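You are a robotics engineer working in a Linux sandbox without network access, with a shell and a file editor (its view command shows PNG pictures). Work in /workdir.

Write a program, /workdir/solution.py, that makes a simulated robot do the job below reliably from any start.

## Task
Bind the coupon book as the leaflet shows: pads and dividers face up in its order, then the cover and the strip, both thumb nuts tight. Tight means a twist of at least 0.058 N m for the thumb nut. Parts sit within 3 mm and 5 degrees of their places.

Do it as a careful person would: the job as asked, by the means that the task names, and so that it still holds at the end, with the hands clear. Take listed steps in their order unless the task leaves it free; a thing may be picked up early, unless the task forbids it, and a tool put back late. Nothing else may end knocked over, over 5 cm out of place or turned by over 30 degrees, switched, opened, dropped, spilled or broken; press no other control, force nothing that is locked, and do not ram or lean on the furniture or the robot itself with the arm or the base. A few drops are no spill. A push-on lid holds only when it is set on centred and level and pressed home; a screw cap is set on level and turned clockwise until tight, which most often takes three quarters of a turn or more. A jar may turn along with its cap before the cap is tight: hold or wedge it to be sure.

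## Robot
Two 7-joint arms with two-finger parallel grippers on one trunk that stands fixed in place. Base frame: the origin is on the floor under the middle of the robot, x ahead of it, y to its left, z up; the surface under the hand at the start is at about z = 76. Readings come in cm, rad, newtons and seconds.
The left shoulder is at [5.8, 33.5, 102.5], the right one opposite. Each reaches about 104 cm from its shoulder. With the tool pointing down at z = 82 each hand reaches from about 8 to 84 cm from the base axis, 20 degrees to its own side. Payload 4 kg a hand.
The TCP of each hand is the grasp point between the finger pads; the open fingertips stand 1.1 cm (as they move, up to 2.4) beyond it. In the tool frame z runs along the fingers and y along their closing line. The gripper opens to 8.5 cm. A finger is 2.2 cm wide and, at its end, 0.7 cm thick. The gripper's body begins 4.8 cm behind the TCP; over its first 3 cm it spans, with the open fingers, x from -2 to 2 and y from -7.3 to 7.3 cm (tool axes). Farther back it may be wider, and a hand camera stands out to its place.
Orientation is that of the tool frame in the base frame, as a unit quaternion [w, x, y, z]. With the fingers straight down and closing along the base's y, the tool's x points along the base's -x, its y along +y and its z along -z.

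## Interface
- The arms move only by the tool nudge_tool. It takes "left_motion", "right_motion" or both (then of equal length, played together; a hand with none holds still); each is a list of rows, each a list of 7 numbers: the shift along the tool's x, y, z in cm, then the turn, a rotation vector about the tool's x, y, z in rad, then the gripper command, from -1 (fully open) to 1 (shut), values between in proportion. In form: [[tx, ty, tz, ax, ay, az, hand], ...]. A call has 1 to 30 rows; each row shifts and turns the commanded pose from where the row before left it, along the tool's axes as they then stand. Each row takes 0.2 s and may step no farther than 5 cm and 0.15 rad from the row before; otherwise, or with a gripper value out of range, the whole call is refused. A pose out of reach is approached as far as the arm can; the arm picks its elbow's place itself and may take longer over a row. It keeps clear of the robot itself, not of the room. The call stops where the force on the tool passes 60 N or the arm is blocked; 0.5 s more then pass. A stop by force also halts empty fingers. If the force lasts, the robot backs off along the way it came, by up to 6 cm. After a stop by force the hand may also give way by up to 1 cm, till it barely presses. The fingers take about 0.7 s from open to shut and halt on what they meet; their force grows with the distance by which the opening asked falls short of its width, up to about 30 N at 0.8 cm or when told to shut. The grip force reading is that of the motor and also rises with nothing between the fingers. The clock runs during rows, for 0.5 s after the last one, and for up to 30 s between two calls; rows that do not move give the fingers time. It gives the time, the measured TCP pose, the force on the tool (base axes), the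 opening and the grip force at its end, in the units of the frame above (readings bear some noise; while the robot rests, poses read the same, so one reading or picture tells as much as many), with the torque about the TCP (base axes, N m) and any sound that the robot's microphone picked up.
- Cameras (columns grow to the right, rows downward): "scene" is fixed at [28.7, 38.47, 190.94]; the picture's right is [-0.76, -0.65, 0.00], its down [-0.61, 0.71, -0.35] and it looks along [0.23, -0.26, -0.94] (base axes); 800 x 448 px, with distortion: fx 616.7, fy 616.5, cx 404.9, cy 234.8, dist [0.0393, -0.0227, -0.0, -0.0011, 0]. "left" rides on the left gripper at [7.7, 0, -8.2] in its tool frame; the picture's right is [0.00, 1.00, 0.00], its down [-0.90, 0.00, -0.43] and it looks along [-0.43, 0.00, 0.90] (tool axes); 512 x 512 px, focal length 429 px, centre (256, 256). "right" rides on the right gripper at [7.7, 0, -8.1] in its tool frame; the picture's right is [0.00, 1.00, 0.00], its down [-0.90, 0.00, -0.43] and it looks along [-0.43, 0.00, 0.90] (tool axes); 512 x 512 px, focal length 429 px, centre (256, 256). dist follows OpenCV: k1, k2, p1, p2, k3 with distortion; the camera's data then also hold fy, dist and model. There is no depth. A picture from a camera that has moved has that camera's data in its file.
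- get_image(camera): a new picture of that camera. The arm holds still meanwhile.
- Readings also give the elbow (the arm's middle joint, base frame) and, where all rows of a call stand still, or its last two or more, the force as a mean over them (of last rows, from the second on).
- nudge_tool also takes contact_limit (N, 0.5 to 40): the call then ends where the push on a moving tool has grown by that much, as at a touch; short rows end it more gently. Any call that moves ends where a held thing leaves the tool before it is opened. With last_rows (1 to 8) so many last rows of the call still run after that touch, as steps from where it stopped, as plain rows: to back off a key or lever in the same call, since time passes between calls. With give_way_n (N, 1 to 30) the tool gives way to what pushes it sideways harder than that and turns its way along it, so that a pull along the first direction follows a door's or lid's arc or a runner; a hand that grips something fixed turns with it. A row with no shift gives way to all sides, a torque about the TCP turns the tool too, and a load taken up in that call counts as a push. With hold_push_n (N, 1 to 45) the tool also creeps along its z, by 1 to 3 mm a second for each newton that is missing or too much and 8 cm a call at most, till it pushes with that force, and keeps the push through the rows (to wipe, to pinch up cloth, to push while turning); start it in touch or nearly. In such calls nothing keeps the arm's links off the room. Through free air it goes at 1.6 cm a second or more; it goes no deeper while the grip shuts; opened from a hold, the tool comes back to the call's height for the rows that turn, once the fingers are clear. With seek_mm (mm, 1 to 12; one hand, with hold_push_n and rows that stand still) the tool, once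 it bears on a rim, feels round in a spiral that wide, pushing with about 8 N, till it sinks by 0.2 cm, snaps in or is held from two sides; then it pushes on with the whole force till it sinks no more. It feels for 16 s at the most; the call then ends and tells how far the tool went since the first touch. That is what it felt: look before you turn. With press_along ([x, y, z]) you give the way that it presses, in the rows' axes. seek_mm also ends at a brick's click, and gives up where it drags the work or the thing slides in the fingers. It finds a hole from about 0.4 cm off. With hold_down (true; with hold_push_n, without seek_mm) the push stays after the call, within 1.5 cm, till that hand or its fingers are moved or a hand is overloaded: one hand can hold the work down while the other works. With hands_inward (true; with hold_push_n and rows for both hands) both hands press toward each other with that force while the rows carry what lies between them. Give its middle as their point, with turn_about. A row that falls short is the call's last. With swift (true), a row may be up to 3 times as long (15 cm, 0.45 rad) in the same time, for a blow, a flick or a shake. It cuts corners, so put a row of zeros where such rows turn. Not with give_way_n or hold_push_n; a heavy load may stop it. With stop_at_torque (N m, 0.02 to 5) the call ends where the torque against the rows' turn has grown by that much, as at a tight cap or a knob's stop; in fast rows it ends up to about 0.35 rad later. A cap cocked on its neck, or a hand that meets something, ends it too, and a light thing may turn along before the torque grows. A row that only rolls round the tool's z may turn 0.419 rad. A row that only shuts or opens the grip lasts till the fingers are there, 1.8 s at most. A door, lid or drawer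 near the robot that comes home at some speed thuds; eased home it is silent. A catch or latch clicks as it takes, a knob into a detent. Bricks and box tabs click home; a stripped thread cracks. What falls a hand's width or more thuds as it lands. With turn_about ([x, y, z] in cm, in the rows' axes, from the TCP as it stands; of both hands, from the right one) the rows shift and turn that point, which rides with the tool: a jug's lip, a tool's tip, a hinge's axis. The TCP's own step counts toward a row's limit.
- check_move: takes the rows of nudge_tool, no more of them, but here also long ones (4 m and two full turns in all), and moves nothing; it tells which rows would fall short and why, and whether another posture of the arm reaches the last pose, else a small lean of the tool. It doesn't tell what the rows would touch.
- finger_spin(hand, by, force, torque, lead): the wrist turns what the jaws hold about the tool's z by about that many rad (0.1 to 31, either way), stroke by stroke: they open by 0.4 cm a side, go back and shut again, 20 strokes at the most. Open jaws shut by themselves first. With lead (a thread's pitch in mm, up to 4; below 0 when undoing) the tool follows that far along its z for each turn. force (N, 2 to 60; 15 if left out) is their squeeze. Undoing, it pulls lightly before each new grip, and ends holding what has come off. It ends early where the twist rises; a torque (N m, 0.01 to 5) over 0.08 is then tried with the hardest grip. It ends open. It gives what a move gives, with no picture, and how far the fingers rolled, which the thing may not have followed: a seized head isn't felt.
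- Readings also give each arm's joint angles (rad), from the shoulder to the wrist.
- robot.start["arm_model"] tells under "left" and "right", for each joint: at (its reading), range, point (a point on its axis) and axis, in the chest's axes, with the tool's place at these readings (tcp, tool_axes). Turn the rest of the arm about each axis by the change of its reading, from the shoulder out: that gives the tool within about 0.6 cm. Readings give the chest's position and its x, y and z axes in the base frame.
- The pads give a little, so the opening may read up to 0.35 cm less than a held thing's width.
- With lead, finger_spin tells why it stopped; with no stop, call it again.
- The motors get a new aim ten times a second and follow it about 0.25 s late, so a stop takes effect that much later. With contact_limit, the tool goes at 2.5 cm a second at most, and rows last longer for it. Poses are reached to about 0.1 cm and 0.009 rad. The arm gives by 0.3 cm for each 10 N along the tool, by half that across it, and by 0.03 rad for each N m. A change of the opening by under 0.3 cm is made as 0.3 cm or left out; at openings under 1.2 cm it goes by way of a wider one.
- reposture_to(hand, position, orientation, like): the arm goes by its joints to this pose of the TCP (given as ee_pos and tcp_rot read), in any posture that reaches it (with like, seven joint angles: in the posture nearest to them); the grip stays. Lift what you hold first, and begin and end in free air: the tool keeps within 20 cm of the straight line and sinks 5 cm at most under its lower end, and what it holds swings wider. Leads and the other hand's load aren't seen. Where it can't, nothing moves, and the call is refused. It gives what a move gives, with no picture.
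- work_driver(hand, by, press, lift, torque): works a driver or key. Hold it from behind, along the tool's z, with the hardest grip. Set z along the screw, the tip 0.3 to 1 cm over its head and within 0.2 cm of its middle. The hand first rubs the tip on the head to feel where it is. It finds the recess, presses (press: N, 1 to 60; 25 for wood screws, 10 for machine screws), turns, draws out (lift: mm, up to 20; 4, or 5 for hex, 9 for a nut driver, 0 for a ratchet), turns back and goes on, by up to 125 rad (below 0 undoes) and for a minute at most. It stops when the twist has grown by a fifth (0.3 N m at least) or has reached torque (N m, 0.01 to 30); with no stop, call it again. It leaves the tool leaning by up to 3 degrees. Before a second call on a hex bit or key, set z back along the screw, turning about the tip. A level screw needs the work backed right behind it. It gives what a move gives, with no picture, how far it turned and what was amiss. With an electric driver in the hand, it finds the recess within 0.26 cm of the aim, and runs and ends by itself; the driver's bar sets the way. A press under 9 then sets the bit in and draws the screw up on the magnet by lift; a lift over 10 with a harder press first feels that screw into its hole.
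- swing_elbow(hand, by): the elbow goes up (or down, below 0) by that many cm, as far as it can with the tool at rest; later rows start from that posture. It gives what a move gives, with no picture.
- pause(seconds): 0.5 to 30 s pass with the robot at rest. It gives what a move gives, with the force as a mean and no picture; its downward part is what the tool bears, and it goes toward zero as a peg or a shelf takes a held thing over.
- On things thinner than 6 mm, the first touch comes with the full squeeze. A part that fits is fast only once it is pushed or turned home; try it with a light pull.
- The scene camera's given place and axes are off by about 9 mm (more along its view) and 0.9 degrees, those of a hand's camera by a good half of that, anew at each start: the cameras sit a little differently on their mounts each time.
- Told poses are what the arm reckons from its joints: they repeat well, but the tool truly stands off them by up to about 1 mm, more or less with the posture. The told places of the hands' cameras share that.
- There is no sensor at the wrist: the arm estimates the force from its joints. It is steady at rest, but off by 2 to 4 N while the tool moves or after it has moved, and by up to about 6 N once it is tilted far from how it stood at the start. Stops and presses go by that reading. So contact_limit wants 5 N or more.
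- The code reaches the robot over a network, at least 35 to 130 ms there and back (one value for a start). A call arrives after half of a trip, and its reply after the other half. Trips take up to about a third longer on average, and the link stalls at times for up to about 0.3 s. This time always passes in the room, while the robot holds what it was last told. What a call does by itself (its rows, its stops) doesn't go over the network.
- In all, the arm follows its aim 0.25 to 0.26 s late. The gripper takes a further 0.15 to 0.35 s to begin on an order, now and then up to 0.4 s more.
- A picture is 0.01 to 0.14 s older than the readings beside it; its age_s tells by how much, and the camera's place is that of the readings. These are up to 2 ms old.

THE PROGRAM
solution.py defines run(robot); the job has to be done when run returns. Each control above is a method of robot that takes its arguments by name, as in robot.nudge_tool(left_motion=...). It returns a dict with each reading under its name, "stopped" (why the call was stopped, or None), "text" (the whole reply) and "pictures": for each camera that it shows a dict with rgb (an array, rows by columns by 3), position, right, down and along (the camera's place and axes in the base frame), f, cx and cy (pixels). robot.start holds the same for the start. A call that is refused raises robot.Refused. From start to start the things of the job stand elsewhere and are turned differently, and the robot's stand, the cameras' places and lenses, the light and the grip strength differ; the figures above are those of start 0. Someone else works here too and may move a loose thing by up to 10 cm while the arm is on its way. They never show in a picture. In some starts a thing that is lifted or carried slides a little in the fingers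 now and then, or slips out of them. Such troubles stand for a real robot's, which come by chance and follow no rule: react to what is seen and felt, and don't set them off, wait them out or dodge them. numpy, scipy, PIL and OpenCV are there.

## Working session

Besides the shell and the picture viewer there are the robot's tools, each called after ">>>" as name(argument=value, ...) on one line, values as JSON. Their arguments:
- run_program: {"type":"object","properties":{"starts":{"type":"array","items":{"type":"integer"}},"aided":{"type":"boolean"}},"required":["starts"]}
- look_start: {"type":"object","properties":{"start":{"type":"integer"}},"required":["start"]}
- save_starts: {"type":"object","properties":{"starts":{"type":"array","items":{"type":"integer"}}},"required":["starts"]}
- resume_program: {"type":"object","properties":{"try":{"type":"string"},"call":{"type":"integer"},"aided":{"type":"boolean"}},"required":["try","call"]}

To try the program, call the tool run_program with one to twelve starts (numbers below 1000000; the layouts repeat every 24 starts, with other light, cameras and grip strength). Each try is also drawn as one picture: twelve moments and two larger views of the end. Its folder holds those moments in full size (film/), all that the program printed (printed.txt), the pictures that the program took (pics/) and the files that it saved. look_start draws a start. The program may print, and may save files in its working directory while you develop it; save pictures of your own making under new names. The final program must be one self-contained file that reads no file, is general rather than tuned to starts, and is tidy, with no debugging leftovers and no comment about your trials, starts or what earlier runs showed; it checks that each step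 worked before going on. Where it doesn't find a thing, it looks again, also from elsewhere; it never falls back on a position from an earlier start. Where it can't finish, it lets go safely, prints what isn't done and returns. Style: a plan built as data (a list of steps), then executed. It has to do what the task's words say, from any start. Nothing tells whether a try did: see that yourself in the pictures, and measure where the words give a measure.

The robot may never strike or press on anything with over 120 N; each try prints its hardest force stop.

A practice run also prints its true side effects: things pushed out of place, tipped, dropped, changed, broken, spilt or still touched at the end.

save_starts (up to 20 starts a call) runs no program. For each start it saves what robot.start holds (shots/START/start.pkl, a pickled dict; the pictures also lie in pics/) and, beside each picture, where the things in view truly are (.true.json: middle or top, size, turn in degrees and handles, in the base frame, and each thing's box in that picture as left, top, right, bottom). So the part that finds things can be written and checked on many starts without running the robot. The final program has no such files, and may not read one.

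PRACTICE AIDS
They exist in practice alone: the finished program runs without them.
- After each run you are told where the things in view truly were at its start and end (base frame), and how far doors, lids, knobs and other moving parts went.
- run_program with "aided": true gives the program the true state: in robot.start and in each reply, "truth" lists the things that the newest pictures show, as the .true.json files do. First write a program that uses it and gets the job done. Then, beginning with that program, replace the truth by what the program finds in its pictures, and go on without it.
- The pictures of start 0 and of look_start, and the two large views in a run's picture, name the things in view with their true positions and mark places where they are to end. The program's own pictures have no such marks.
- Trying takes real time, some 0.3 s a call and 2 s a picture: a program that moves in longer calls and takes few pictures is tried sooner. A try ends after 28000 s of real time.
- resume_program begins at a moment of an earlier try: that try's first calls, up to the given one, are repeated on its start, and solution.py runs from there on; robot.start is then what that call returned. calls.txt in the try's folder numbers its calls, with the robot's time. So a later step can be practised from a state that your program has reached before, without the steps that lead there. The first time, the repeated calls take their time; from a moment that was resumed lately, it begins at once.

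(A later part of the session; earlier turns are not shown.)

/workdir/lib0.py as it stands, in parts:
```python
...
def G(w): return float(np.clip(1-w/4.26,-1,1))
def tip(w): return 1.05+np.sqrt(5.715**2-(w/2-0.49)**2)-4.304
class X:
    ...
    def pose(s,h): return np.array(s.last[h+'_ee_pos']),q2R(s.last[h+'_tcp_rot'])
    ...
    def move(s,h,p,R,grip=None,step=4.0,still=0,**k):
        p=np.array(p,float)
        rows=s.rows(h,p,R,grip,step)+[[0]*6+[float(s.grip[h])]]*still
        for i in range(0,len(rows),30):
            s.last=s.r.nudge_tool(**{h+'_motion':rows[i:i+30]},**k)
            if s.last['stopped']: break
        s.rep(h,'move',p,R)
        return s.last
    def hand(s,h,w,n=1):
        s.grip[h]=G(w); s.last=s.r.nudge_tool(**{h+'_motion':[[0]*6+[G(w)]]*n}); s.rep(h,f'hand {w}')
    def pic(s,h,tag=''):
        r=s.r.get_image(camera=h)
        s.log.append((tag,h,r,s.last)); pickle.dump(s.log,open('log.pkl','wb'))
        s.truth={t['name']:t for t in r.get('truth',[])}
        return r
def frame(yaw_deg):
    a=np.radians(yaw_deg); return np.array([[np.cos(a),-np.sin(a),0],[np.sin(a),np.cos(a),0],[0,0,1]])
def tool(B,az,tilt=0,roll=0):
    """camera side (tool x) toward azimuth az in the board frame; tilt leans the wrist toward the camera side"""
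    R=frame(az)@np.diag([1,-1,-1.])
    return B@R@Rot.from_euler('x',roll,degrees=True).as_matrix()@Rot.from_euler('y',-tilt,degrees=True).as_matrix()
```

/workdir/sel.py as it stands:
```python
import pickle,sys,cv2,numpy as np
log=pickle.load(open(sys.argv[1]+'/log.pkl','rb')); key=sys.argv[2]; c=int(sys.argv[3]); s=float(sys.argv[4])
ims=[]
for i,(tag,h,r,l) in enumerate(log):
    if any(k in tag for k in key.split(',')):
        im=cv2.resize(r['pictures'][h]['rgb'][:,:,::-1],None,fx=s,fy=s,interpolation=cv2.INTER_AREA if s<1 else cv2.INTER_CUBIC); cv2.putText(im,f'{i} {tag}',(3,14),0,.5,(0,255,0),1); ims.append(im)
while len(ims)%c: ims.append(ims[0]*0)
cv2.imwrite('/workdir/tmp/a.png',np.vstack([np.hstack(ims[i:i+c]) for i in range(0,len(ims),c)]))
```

```bash
cd /workdir; grep -v -e EXTRA runs/008_start9/printed.txt | sed 's/stop stopped in row \([0-9]*\).* q \[/STOP\1 q [/; s/ q \[.*//; s/ M \[[^]]*\]//' | cut -c1-200 | sed -n '/== green/,/== orange/p' | grep -v '^ \[' | head -120; python3 sel.py runs/008_start9 'basket,green,brown,yellow,red' 6 .55
```

```text
== green
[[-0.866  0.    -0.5  ]
move l [47.78 61.31 85.42] err [ 0.025 -0.108 -0.04 ] rot [-0.53  0.02  0.03] F [0.6, 0.2, -0.5] w 6.32 0.1 stop None
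move l [48.25 64.03 81.11] err [-0.033  0.112 -0.053] rot [0.47 0.19 0.05] F [0.8, 0.3, -0.7] w 6.32 0.0 stop None
move l [48.49 64.88 79.46] err [-0.004 -0.038  0.017] rot [ 0.06 -0.22  0.  ] F [0.4, -0.2, -0.3] w 6.32 0.1 stop None
hand 5.1000000000000005 l [48.45 64.9  79.49]  F [0.7, -1.1, 0.1] w 5.44 17.5 stop None
move l [47.53 64.89 80.96] err [ 0.036 -0.028  0.017] rot [-0.09 -0.02 -0.12] F [-0.4, 2.1, 1.4] w 5.44 17.4 stop None
move l [46.5  64.9  87.14] err [0.05 0.   0.05] rot [ 0.15  0.06 -0.09] F [0.4, 1.0, -0.5] w 5.44 17.6 stop None
move l [39.93 26.85 87.48] err [-0.02 -0.05 -0.11] rot [ 0.14  0.22 -0.05] F [1.3, 1.5, -0.3] w 5.44 17.8 stop None
[('green coupon pad', [40.2, 32.5, 85.7], -90.0, 1), ('back cover', [44.5, 36.0, 79.3], -90.0, 0)]
move l [44.26 30.4  85.04] err [ 0.01  0.   -0.05] rot [-0.02  0.01  0.06] F [0.1, 0.6, -0.4] w 5.44 17.2 stop None
move l [44.26 30.42 84.44] err [0.01 0.02 0.05] rot [-0.04  0.04 -0.02] F [0.8, 1.1, 0.2] w 5.44 17.0 stop None
move l [44.26 30.42 83.42] err [0.01 0.02 0.03] rot [-0.04  0.04 -0.02] F [1.6, 0.7, -0.1] w 5.44 17.3 stop None
move l [44.26 30.38 80.51] err [ 0.01 -0.02  0.02] rot [-0.04  0.04 -0.02] F [1.6, 2.0, 1.5] w 5.44 17.6 stop None
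hand 6.4 l [44.25 30.38 80.51]  F [1.6, 1.9, 1.9] w 6.44 0.1 stop None
move l [44.19 30.36 88.12] err [-0.06 -0.04  0.03] rot [-0.11 -0.04 -0.05] F [0.1, 1.1, 0.7] w 6.44 0.0 stop None
[('green coupon pad', [44.5, 35.9, 78.0], -90.0, 0)]
== brown
[[-1.     0.     0.   ]
move l [48.05  1.46 85.95] err [ 0.067 -0.03  -0.078] rot [ 0.33 -0.35 -0.07] F [0.5, 0.6, 0.0] w 6.44 0.1 stop None
move l [48.38  1.53 81.07] err [-0.038  0.04   0.023] rot [-0.08  0.06 -0.08] F [1.2, 0.4, -0.8] w 6.44 0.1 stop None
move l [48.58  1.47 79.01] err [-0.013 -0.02  -0.045] rot [-0.1   0.06  0.4 ] F [3.1, -0.1, -0.3] w 6.44 0.0 stop None
hand 5.1000000000000005 l [48.56  1.48 78.99]  F [2.9, -0.1, 0.0] w 5.41 18.8 stop None
move l [47.58  1.56 80.56] err [-0.013  0.07   0.005] rot [ 0.   -0.02 -0.08] F [2.0, -0.3, -1.9] w 5.41 17.9 stop None
move l [46.62  1.34 86.6 ] err [ 0.06 -0.14  0.01] rot [ 0.01 -0.02 -0.24] F [1.5, 1.3, -1.6] w 5.41 18.1 stop None
move l [39.94 32.56 87.09] err [-0.12  0.08  0.  ] rot [ 0.01 -0.02 -0.24] F [2.9, 0.9, -1.9] w 5.41 18.5 stop None
[('brown tab divider', [40.1, 32.0, 85.6], -90.0, 0), ('back cover', [44.5, 36.0, 79.3], -90.0, 0)]
move l [44.4  35.94 84.46] err [ 0.04 -0.04 -0.13] rot [-0.09  0.06  0.24] F [0.5, -0.8, -1.0] w 5.41 18.1 stop None
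move l [44.35 36.01 83.98] err [-0.01  0.03  0.09] rot [-0.1   0.06  0.4 ] F [0.4, 0.4, -0.5] w 5.41 18.4 stop None
move l [44.37 36.01 82.87] err [ 0.01  0.03 -0.02] rot [-0.15  0.14 -0.25] F [1.4, 1.2, 0.8] w 5.41 17.7 stop None
move l [44.34 36.04 80.59] err [-0.02  0.06  0.  ] rot [ 0.33 -0.19 -0.07] F [1.6, 0.6, 1.5] w 5.41 18.4 stop None
hand 6.4 l [44.35 36.04 80.59]  F [1.6, 0.6, 1.5] w 6.36 0.0 stop None
move l [44.31 35.96 87.65] err [-0.05 -0.02  0.06] rot [-0.08 -0.11 -0.08] F [0.9, 0.3, 1.2] w 6.36 0.1 stop None
[('brown tab divider', [44.5, 35.5, 78.3], -90.0, 0)]
== yellow
[[-1.  0.  0.]
move l [40.17  1.57 86.02] err [ 0.15   0.08  -0.146] rot [ 0.16 -0.    0.16] F [1.6, 0.7, -0.7] w 6.36 0.0 stop None
move l [39.99  1.43 81.16] err [-0.03  -0.06  -0.006] rot [-0.24  0.24  0.  ] F [0.7, -0.8, 0.6] w 6.36 0.1 stop None
move l [40.01  1.52 79.17] err [-0.01   0.03   0.004] rot [ 0.24 -0.08  0.  ] F [1.8, 0.9, 1.1] w 6.36 0.1 stop None
hand 5.1000000000000005 l [40.02  1.51 79.2 ]  F [1.9, 0.9, 1.2] w 5.41 16.6 stop None
move l [38.99  1.45 80.66] err [-0.03  -0.04  -0.006] rot [ 0.24 -0.24  0.  ] F [1.9, 0.6, -1.2] w 5.41 16.6 stop None
move l [38.08  1.53 86.89] err [0.06 0.02 0.09] rot [-0.16  0.16  0.  ] F [1.8, -0.5, -1.4] w 5.41 17.2 stop None
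move l [38.98 15.11 86.95] err [ -1.24 -17.4   -0.35] rot [-0.41 -0.08  0.  ] F [2.0, 0.8, -0.1] w 4.79 0.1 STOP4
[('yellow coupon pad', [38.2, 10.0, 77.7], -89.0, 0), ('back cover', [44.5, 36.0, 79.3], -90.0, 0)]
move l [44.48 36.02 84.81] err [-0.04  0.01  0.01] rot [-0.49  0.   -0.16] F [0.9, -0.6, -0.2] w 5.08 0.1 stop None
move l [44.53 35.98 84.11] err [ 0.01 -0.03  0.01] rot [ 0.41 -0.08 -0.16] F [2.0, 1.3, -0.5] w 5.08 0.1 stop None
move l [44.6  36.02 83.08] err [ 0.08  0.01 -0.02] rot [0.   0.32 0.4 ] F [1.9, -1.2, -0.3] w 5.08 0.0 stop None
move l [44.53 36.02 80.68] err [0.01 0.01 0.08] rot [ 0.08 -0.41 -0.16] F [2.1, 0.0, 0.9] w 5.08 0.0 stop None
hand 6.4 l [44.52 36.03 80.68]  F [2.2, -0.1, 0.9] w 6.39 0.0 stop None
move l [44.55 35.97 87.76] err [ 0.03 -0.04 -0.04] rot [ 0.16 -0.   -0.08] F [1.8, 1.5, -0.6] w 6.39 0.2 stop None
[('yellow coupon pad', [38.2, 10.0, 77.7], -89.0, 0)]
== red
[[-1.  0.  0.]
move l [31.35 70.41 86.08] err [-0.07   0.02  -0.086] rot [-0.24  0.08 -0.16] F [0.9, 0.5, 0.9] w 6.39 0.1 stop None
move l [31.44 70.31 81.17] err [ 0.02  -0.08   0.004] rot [-0.   -0.16  0.4 ] F [1.3, 0.8, 0.3] w 6.39 0.1 stop None
move l [31.39 70.52 79.21] err [-0.03   0.13   0.044] rot [ 0.08 -0.08 -0.08] F [1.4, 0.3, 0.2] w 6.39 0.2 stop None
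hand 5.1000000000000005 l [31.4  70.53 79.22]  F [1.3, 0.6, 2.1] w 5.41 17.2 stop None
move l [30.41 70.32 80.64] err [-0.01  -0.07  -0.026] rot [ 0.    0.   -0.08] F [1.9, 0.0, -0.5] w 5.41 17.0 stop None
move l [29.5  70.54 86.72] err [ 0.1   0.01 -0.1 ] rot [-0.08  0.08 -0.16] F [1.7, 0.0, -1.3] w 5.41 17.6 stop None
move l [40.23 32.64 87.32] err [0.03 0.01 0.  ] rot [-0.16  0.32  0.  ] F [0.7, -1.2, -0.6] w 5.41 17.9 stop None
[('red tab divider', [40.2, 32.0, 85.6], -90.0, 0), ('back cover', [44.5, 36.0, 79.3], -90.0, 0)]
move l [44.53 36.17 84.92] err [0.03 0.04 0.1 ] rot [ 0.32 -0.   -0.08] F [1.5, 0.4, -0.5] w 4.85 0.0 STOP2
move l [44.54 36.1  84.11] err [ 0.04 -0.03 -0.01] rot [ 0.32 -0.   -0.08] F [1.7, -0.8, -0.5] w 5.17 0.0 stop None
move l [44.53 36.09 83.12] err [ 0.03 -0.04  0.  ] rot [-0.24 -0.08 -0.08] F [1.3, 0.5, -0.4] w 5.17 0.0 stop None
move l [44.44 36.12 81.22] err [-0.06 -0.01  0.  ] rot [ 0.    0.32 -0.08] F [3.1, -0.4, -0.6] w 5.17 0.0 stop None
hand 6.4 l [44.44 36.14 81.22]  F [3.0, -0.2, -0.7] w 6.44 0.0 stop None
move l [44.54 36.15 87.88] err [0.04 0.02 0.06] rot [-0.   -0.16 -0.08] F [1.7, -0.5, -1.0] w 6.44 0.0 stop None
[('red tab divider', [44.7, 35.3, 80.5], -85.0, 49)]
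== orange
```

View /workdir/tmp/a.png

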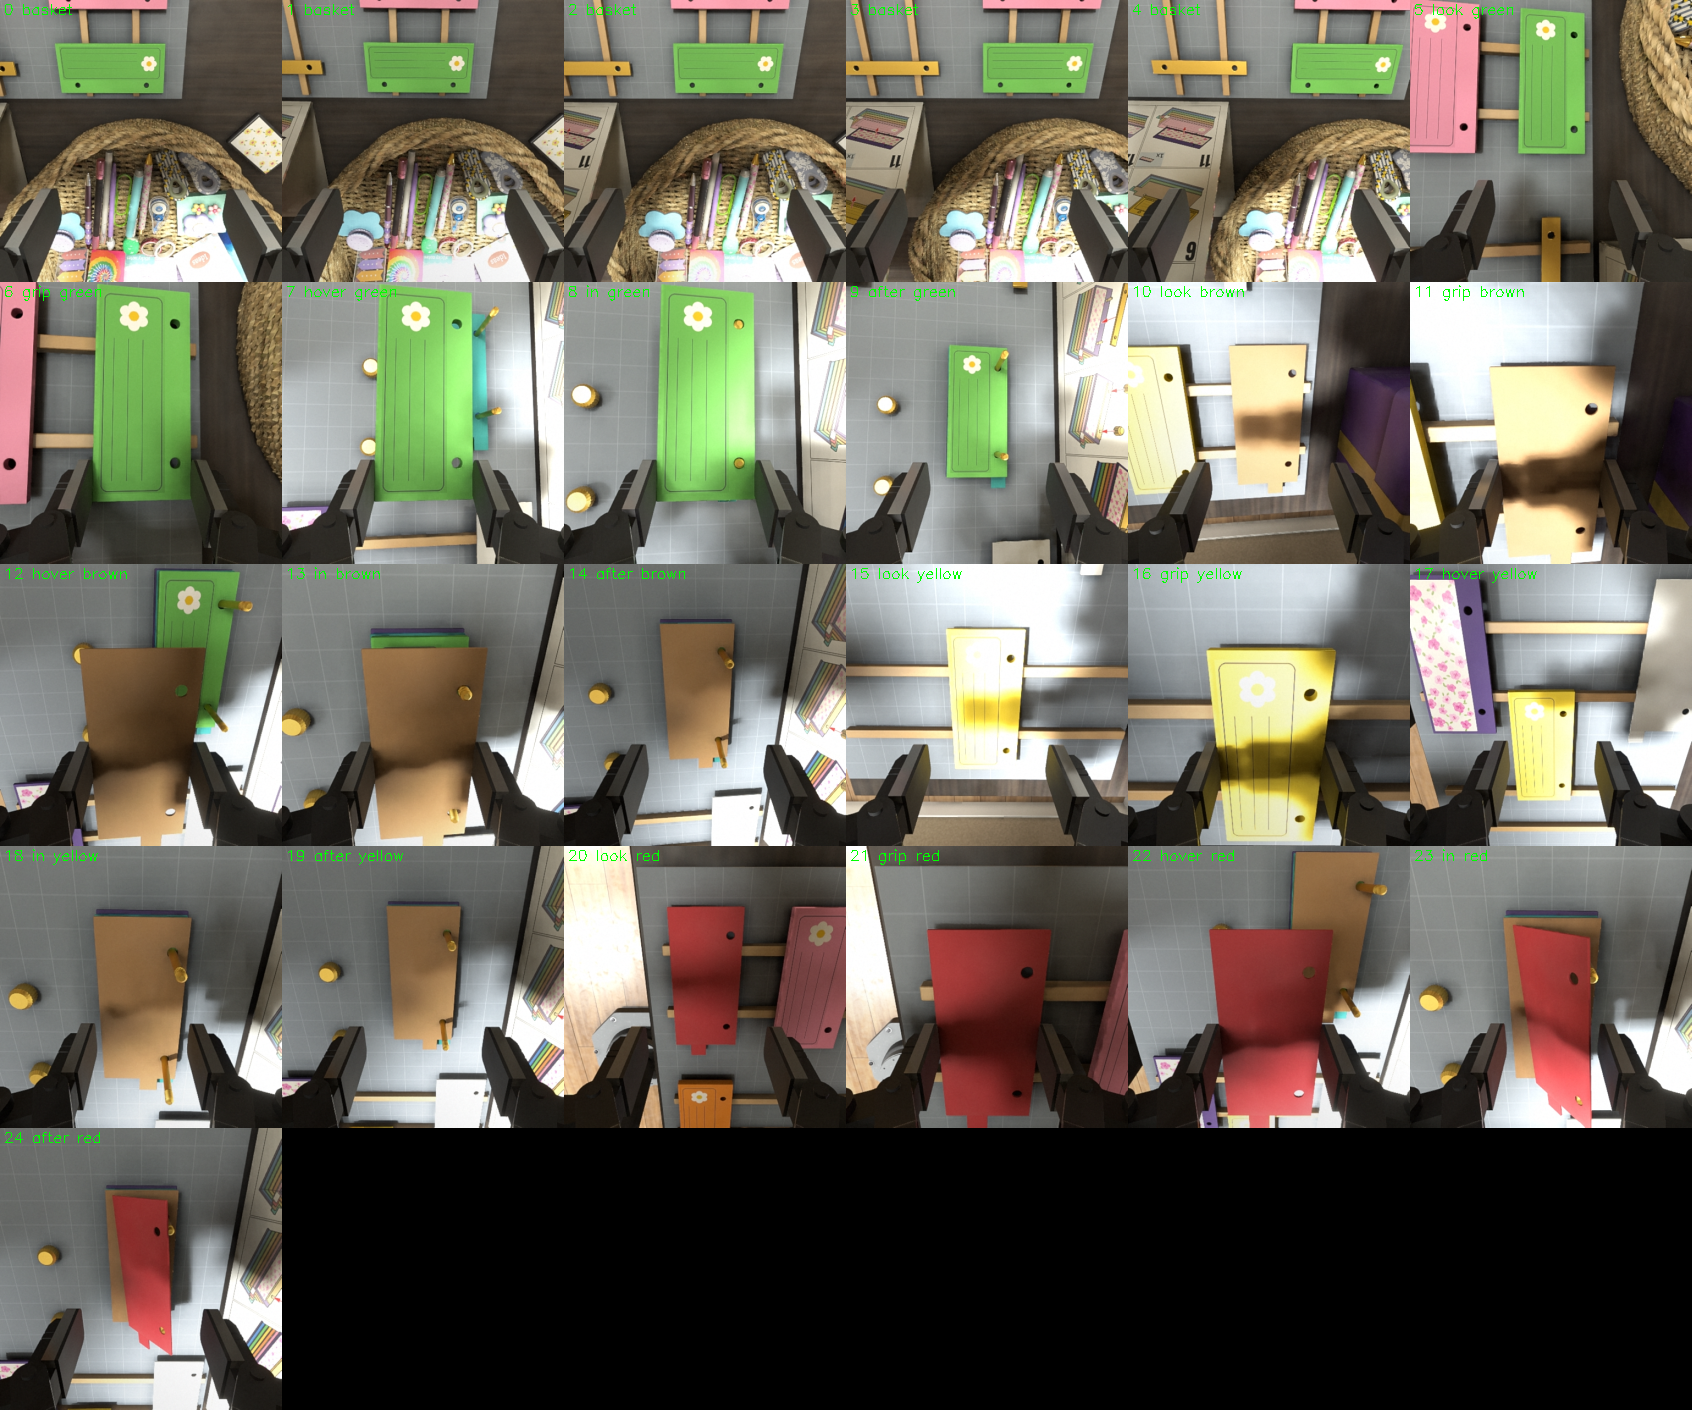

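```bash
cd /workdir; grep EXTRA runs/008_start9/printed.txt | sort | uniq -c | cut -c1-300; grep -n 'w 4.79\|w 4.85' runs/008_start9/printed.txt | cut -c1-400; ls runs/008_start9/film; sed -n '1,3p' runs/008_start9/calls.txt
```

```text
      1    EXTRA {'stopped in row 2 (left hand)': 'the held thing left the tool; the commanded pose is now the measured one'}
      1    EXTRA {'stopped in row 4 (left hand)': 'the held thing left the tool; the commanded pose is now the measured one'}
      2    EXTRA {'stopped in row 5 (left hand)': "the force on the tool changed by as much as was asked; the commanded pose now lies on the row's line, as far along as the tool got"}
      1    EXTRA {'stopped in row 6 (left hand)': "the force on the tool changed by as much as was asked; the commanded pose now lies on the row's line, as far along as the tool got"}
      4    EXTRA {'stopped in row 7 (left hand)': "the force on the tool changed by as much as was asked; the commanded pose now lies on the row's line, as far along as the tool got"}
55:move l [38.98 15.11 86.95] err [ -1.24 -17.4   -0.35] rot [-0.41 -0.08  0.  ] F [2.0, 0.8, -0.1] M [0.04, 0.07, 0.01] w 4.79 0.1 stop stopped in row 4 (left hand): the held thing left the tool; the commanded pose is now the measured one q [ 0.61  0.4   0.16  2.01 -0.1   0.73 -1.96]  t 232.4
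77:move l [44.53 36.17 84.92] err [0.03 0.04 0.1 ] rot [ 0.32 -0.   -0.08] F [1.5, 0.4, -0.5] M [-0.08, 0.36, 0.05] w 4.85 0.0 stop stopped in row 2 (left hand): the held thing left the tool; the commanded pose is now the measured one q [ 0.04  0.46  0.17  2.   -0.11  0.69 -1.38]  t 255.9
00_148s.png
01_157s.png
02_166s.png
03_186s.png
04_196s.png
05_207s.png
06_219s.png
07_231s.png
08_246s.png
09_275s.png
10_290s.png
11_305s.png
1 3.6 s nudge_tool
2 5.9 s nudge_tool
3 7.5 s nudge_tool
```

```bash
cd /workdir; grep -n ' 232\.' runs/008_start9/calls.txt; cat lib0.py > solution.py; cat >> solution.py <<'E'
def run(robot):
    x=X(robot); h='left'; x.grip[h]=G(6.4)
    o=np.array([48.72,53.99,0]); B=frame(-90)
    W=lambda u,v,z: o+B@np.array([u,v,z])
    top=78.45
    for name,u,v,wd,th,ou,tl,ro in [('yellow',44,-10.5,5.4,.6,0,0,0),('red',-16.4,-17.3,5.4,.2,0,0,0),('orange',0,-17.4,5.4,.6,0,0,0),('white',36,0,5.4,.2,0,0,5),('pink',-16.5,-8.7,5.4,.6,0,0,0),('cover',36,-17.4,5.6,.25,0,0,0),('strip',0,0,1.5,.3,0,0,0)]:
        print('==',name)
        R=tool(B,180,-tl,-ro)
        cs=np.array([[a*1.1,b*wd/2+c*b*.7,tip(wd)] for a in(-1,1) for b in(-1,1) for c in (0,1)])@R.T
        low=cs[:,2].min(); k=cs[:,2].argmin()
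        zl=76.75 if ro else 77.1 if not tl else 76.9
        P=W(u+ou,v,zl-low); mid=P+R[:,2]*(P[2]-77.6)/-R[2,2]; P[:2]+=W(u+ou,v,0)[:2]-mid[:2]
        x.move(h,P-R[:,2]*7,R,grip=G(wd+.9))
        x.move(h,P-R[:,2]*2,R)
        x.move(h,P,R,step=.5,contact_limit=10); x.hand(h,wd-(.9 if th>.2 else .4))
        off=x.pose(h)[0]-W(u,v,77.4)
        x.move(h,P+[0,0,2],R,step=2);x.move(h,W(18+(8 if u>18 else -8),-13,79.5)+off,R,step=2);x.move(h,W(18,-11,83)+off,R,step=2)
        r=x.pic(h,'hover '+name)
        tt={t['name']:t for t in r['truth']}; pc=[t for n,t in tt.items() if name in n and n!='back cover'][0]
        print(pc,tt.get('back cover'))
        if x.last[h+'_grip_force']<5: return
        pv=-4.2+(1.8 if name=='strip' else 0)
        c=np.array(pc['centre'])-(B[:,0]*.6 if th==.2 else 0); e=(x.pose(h)[0]-c)[:2]-off[:2]; print('in hand shift',e)
        if np.abs(e).max()>.1: off[:2]+=e
        for du,dv in [(0,0),(.1,0),(-.1,0),(0,.1),(0,-.1),(0,.2),(0,-.2)]:
            x.move(h,W(18+du,pv+dv,83)+off,R,step=2); x.move(h,W(18+du,pv+dv,82.3)+off,R,step=.15)
            x.move(h,W(18+du,pv+dv,81.3)+off,R,step=.1,contact_limit=6)
            if not x.last['stopped']: break
        else: return
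        if x.last[h+'_grip_force']<5: return
        x.move(h,W(18+du,pv+dv,top+0.1+(77.4-zl))+off,R,step=.4,contact_limit=8)
        x.hand(h,wd+1); top+=th
        x.move(h,W(18,-4.2,85)+off,R,step=2); r=x.pic(h,'after '+name)
        print([(t['name'],t['centre'],t['yaw'],t['tilt']) for t in r['truth'] if name in t['name']])
E
```

```text
213:213 232.4 s nudge_tool
214:214 232.4 s get_image
```

```bash
cd /workdir; ls; ls runs; cat lib0.py; echo ------; cat solution.py | tail -150
```

```text
crop.py
kin.py
lib0.py
mm.py
mont.py
pics
runs
sel.py
shots
solution.py
start0
t1.py
t2.py
t3.py
tmp
tr.py
vis0.py
003_start8
004_start8
005_start9
006_start9
007_start9
008_start9
import numpy as np, cv2, pickle, time
from scipy.spatial.transform import Rotation as Rot
np.set_printoptions(precision=3,suppress=True,linewidth=200)
def q2R(q): return Rot.from_quat([q[1],q[2],q[3],q[0]]).as_matrix()
def G(w): return float(np.clip(1-w/4.26,-1,1))
def tip(w): return 1.05+np.sqrt(5.715**2-(w/2-0.49)**2)-4.304
class X:
    def __init__(s,robot):
        s.r=robot; s.last=robot.start; s.grip={'left':-1,'right':-1}; s.log=[]; s.n=0; s.poses=[]
    def pose(s,h): return np.array(s.last[h+'_ee_pos']),q2R(s.last[h+'_tcp_rot'])
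    def rows(s,h,p,R,grip=None,step=4.0,ang=0.14):
        p0,R0=s.pose(h); rv=Rot.from_matrix(R0.T@R).as_rotvec()
        n=int(max(1,np.ceil(np.linalg.norm(p-p0)/step),np.ceil(np.linalg.norm(rv)/ang)))
        g=s.grip[h] if grip is None else grip
        s.grip[h]=g
        out=[];Rc=R0
        for i in range(n):
            out.append([*map(float,Rc.T@(p-p0)/n),*map(float,rv/n),float(g)]); Rc=Rc@Rot.from_rotvec(rv/n).as_matrix()
        return out
    def rep(s,h,what,p=None,R=None):
        q,Q=s.pose(h)
        e='' if p is None else f"err {q-p} rot {np.degrees(Rot.from_matrix(Q@R.T).as_rotvec()).round(2)}"
        print(what,h[0],q,e,'F',s.last[h+'_wrist_force'],'M',s.last[h+'_moment'],'w',s.last[h+'_width'],s.last[h+'_grip_force'],'stop',s.last['stopped'],'q',np.round(s.last[h+'_joint angles'],2),s.last.get('sound',''),'t',s.last['time_s'])
        ex=[k for k in s.last if not k.startswith(('left_','right_','chest','left joints','right joints')) and k not in('stopped','text','time_s','truth','pictures')]
        if ex: print('   EXTRA',{k:s.last[k] for k in ex})
    def move(s,h,p,R,grip=None,step=4.0,still=0,**k):
        p=np.array(p,float)
        rows=s.rows(h,p,R,grip,step)+[[0]*6+[float(s.grip[h])]]*still
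        for i in range(0,len(rows),30):
            s.last=s.r.nudge_tool(**{h+'_motion':rows[i:i+30]},**k)
            if s.last['stopped']: break
        s.rep(h,'move',p,R)
        return s.last
    def hand(s,h,w,n=1):
        s.grip[h]=G(w); s.last=s.r.nudge_tool(**{h+'_motion':[[0]*6+[G(w)]]*n}); s.rep(h,f'hand {w}')
    def pic(s,h,tag=''):
        r=s.r.get_image(camera=h)
        s.log.append((tag,h,r,s.last)); pickle.dump(s.log,open('log.pkl','wb'))
        s.truth={t['name']:t for t in r.get('truth',[])}
        return r
def frame(yaw_deg):
    a=np.radians(yaw_deg); return np.array([[np.cos(a),-np.sin(a),0],[np.sin(a),np.cos(a),0],[0,0,1]])
def tool(B,az,tilt=0,roll=0):
    """camera side (tool x) toward azimuth az in the board frame; tilt leans the wrist toward the camera side"""
    R=frame(az)@np.diag([1,-1,-1.])
    return B@R@Rot.from_euler('x',roll,degrees=True).as_matrix()@Rot.from_euler('y',-tilt,degrees=True).as_matrix()
------
import numpy as np, cv2, pickle, time
from scipy.spatial.transform import Rotation as Rot
np.set_printoptions(precision=3,suppress=True,linewidth=200)
def q2R(q): return Rot.from_quat([q[1],q[2],q[3],q[0]]).as_matrix()
def G(w): return float(np.clip(1-w/4.26,-1,1))
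def tip(w): return 1.05+np.sqrt(5.715**2-(w/2-0.49)**2)-4.304
class X:
    def __init__(s,robot):
        s.r=robot; s.last=robot.start; s.grip={'left':-1,'right':-1}; s.log=[]; s.n=0; s.poses=[]
    def pose(s,h): return np.array(s.last[h+'_ee_pos']),q2R(s.last[h+'_tcp_rot'])
    def rows(s,h,p,R,grip=None,step=4.0,ang=0.14):
        p0,R0=s.pose(h); rv=Rot.from_matrix(R0.T@R).as_rotvec()
        n=int(max(1,np.ceil(np.linalg.norm(p-p0)/step),np.ceil(np.linalg.norm(rv)/ang)))
        g=s.grip[h] if grip is None else grip
        s.grip[h]=g
        out=[];Rc=R0
        for i in range(n):
            out.append([*map(float,Rc.T@(p-p0)/n),*map(float,rv/n),float(g)]); Rc=Rc@Rot.from_rotvec(rv/n).as_matrix()
        return out
    def rep(s,h,what,p=None,R=None):
        q,Q=s.pose(h)
        e='' if p is None else f"err {q-p} rot {np.degrees(Rot.from_matrix(Q@R.T).as_rotvec()).round(2)}"
        print(what,h[0],q,e,'F',s.last[h+'_wrist_force'],'M',s.last[h+'_moment'],'w',s.last[h+'_width'],s.last[h+'_grip_force'],'stop',s.last['stopped'],'q',np.round(s.last[h+'_joint angles'],2),s.last.get('sound',''),'t',s.last['time_s'])
        ex=[k for k in s.last if not k.startswith(('left_','right_','chest','left joints','right joints')) and k not in('stopped','text','time_s','truth','pictures')]
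        if ex: print('   EXTRA',{k:s.last[k] for k in ex})
    def move(s,h,p,R,grip=None,step=4.0,still=0,**k):
        p=np.array(p,float)
        rows=s.rows(h,p,R,grip,step)+[[0]*6+[float(s.grip[h])]]*still
        for i in range(0,len(rows),30):
            s.last=s.r.nudge_tool(**{h+'_motion':rows[i:i+30]},**k)
            if s.last['stopped']: break
        s.rep(h,'move',p,R)
        return s.last
    def hand(s,h,w,n=1):
        s.grip[h]=G(w); s.last=s.r.nudge_tool(**{h+'_motion':[[0]*6+[G(w)]]*n}); s.rep(h,f'hand {w}')
    def pic(s,h,tag=''):
        r=s.r.get_image(camera=h)
        s.log.append((tag,h,r,s.last)); pickle.dump(s.log,open('log.pkl','wb'))
        s.truth={t['name']:t for t in r.get('truth',[])}
        return r
def frame(yaw_deg):
    a=np.radians(yaw_deg); return np.array([[np.cos(a),-np.sin(a),0],[np.sin(a),np.cos(a),0],[0,0,1]])
def tool(B,az,tilt=0,roll=0):
    """camera side (tool x) toward azimuth az in the board frame; tilt leans the wrist toward the camera side"""
    R=frame(az)@np.diag([1,-1,-1.])
    return B@R@Rot.from_euler('x',roll,degrees=True).as_matrix()@Rot.from_euler('y',-tilt,degrees=True).as_matrix()
def run(robot):
    x=X(robot); h='left'; x.grip[h]=G(6.4)
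    o=np.array([48.72,53.99,0]); B=frame(-90)
    W=lambda u,v,z: o+B@np.array([u,v,z])
    top=78.45
    for name,u,v,wd,th,ou,tl,ro in [('yellow',44,-10.5,5.4,.6,0,0,0),('red',-16.4,-17.3,5.4,.2,0,0,0),('orange',0,-17.4,5.4,.6,0,0,0),('white',36,0,5.4,.2,0,0,5),('pink',-16.5,-8.7,5.4,.6,0,0,0),('cover',36,-17.4,5.6,.25,0,0,0),('strip',0,0,1.5,.3,0,0,0)]:
        print('==',name)
        R=tool(B,180,-tl,-ro)
        cs=np.array([[a*1.1,b*wd/2+c*b*.7,tip(wd)] for a in(-1,1) for b in(-1,1) for c in (0,1)])@R.T
        low=cs[:,2].min(); k=cs[:,2].argmin()
        zl=76.75 if ro else 77.1 if not tl else 76.9
        P=W(u+ou,v,zl-low); mid=P+R[:,2]*(P[2]-77.6)/-R[2,2]; P[:2]+=W(u+ou,v,0)[:2]-mid[:2]
        x.move(h,P-R[:,2]*7,R,grip=G(wd+.9))
        x.move(h,P-R[:,2]*2,R)
        x.move(h,P,R,step=.5,contact_limit=10); x.hand(h,wd-(.9 if th>.2 else .4))
        off=x.pose(h)[0]-W(u,v,77.4)
        x.move(h,P+[0,0,2],R,step=2);x.move(h,W(18+(8 if u>18 else -8),-13,79.5)+off,R,step=2);x.move(h,W(18,-11,83)+off,R,step=2)
        r=x.pic(h,'hover '+name)
        tt={t['name']:t for t in r['truth']}; pc=[t for n,t in tt.items() if name in n and n!='back cover'][0]
        print(pc,tt.get('back cover'))
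        if x.last[h+'_grip_force']<5: return
        pv=-4.2+(1.8 if name=='strip' else 0)
        c=np.array(pc['centre'])-(B[:,0]*.6 if th==.2 else 0); e=(x.pose(h)[0]-c)[:2]-off[:2]; print('in hand shift',e)
        if np.abs(e).max()>.1: off[:2]+=e
        for du,dv in [(0,0),(.1,0),(-.1,0),(0,.1),(0,-.1),(0,.2),(0,-.2)]:
            x.move(h,W(18+du,pv+dv,83)+off,R,step=2); x.move(h,W(18+du,pv+dv,82.3)+off,R,step=.15)
            x.move(h,W(18+du,pv+dv,81.3)+off,R,step=.1,contact_limit=6)
            if not x.last['stopped']: break
        else: return
        if x.last[h+'_grip_force']<5: return
        x.move(h,W(18+du,pv+dv,top+0.1+(77.4-zl))+off,R,step=.4,contact_limit=8)
        x.hand(h,wd+1); top+=th
        x.move(h,W(18,-4.2,85)+off,R,step=2); r=x.pic(h,'after '+name)
        print([(t['name'],t['centre'],t['yaw'],t['tilt']) for t in r['truth'] if name in t['name']])
```

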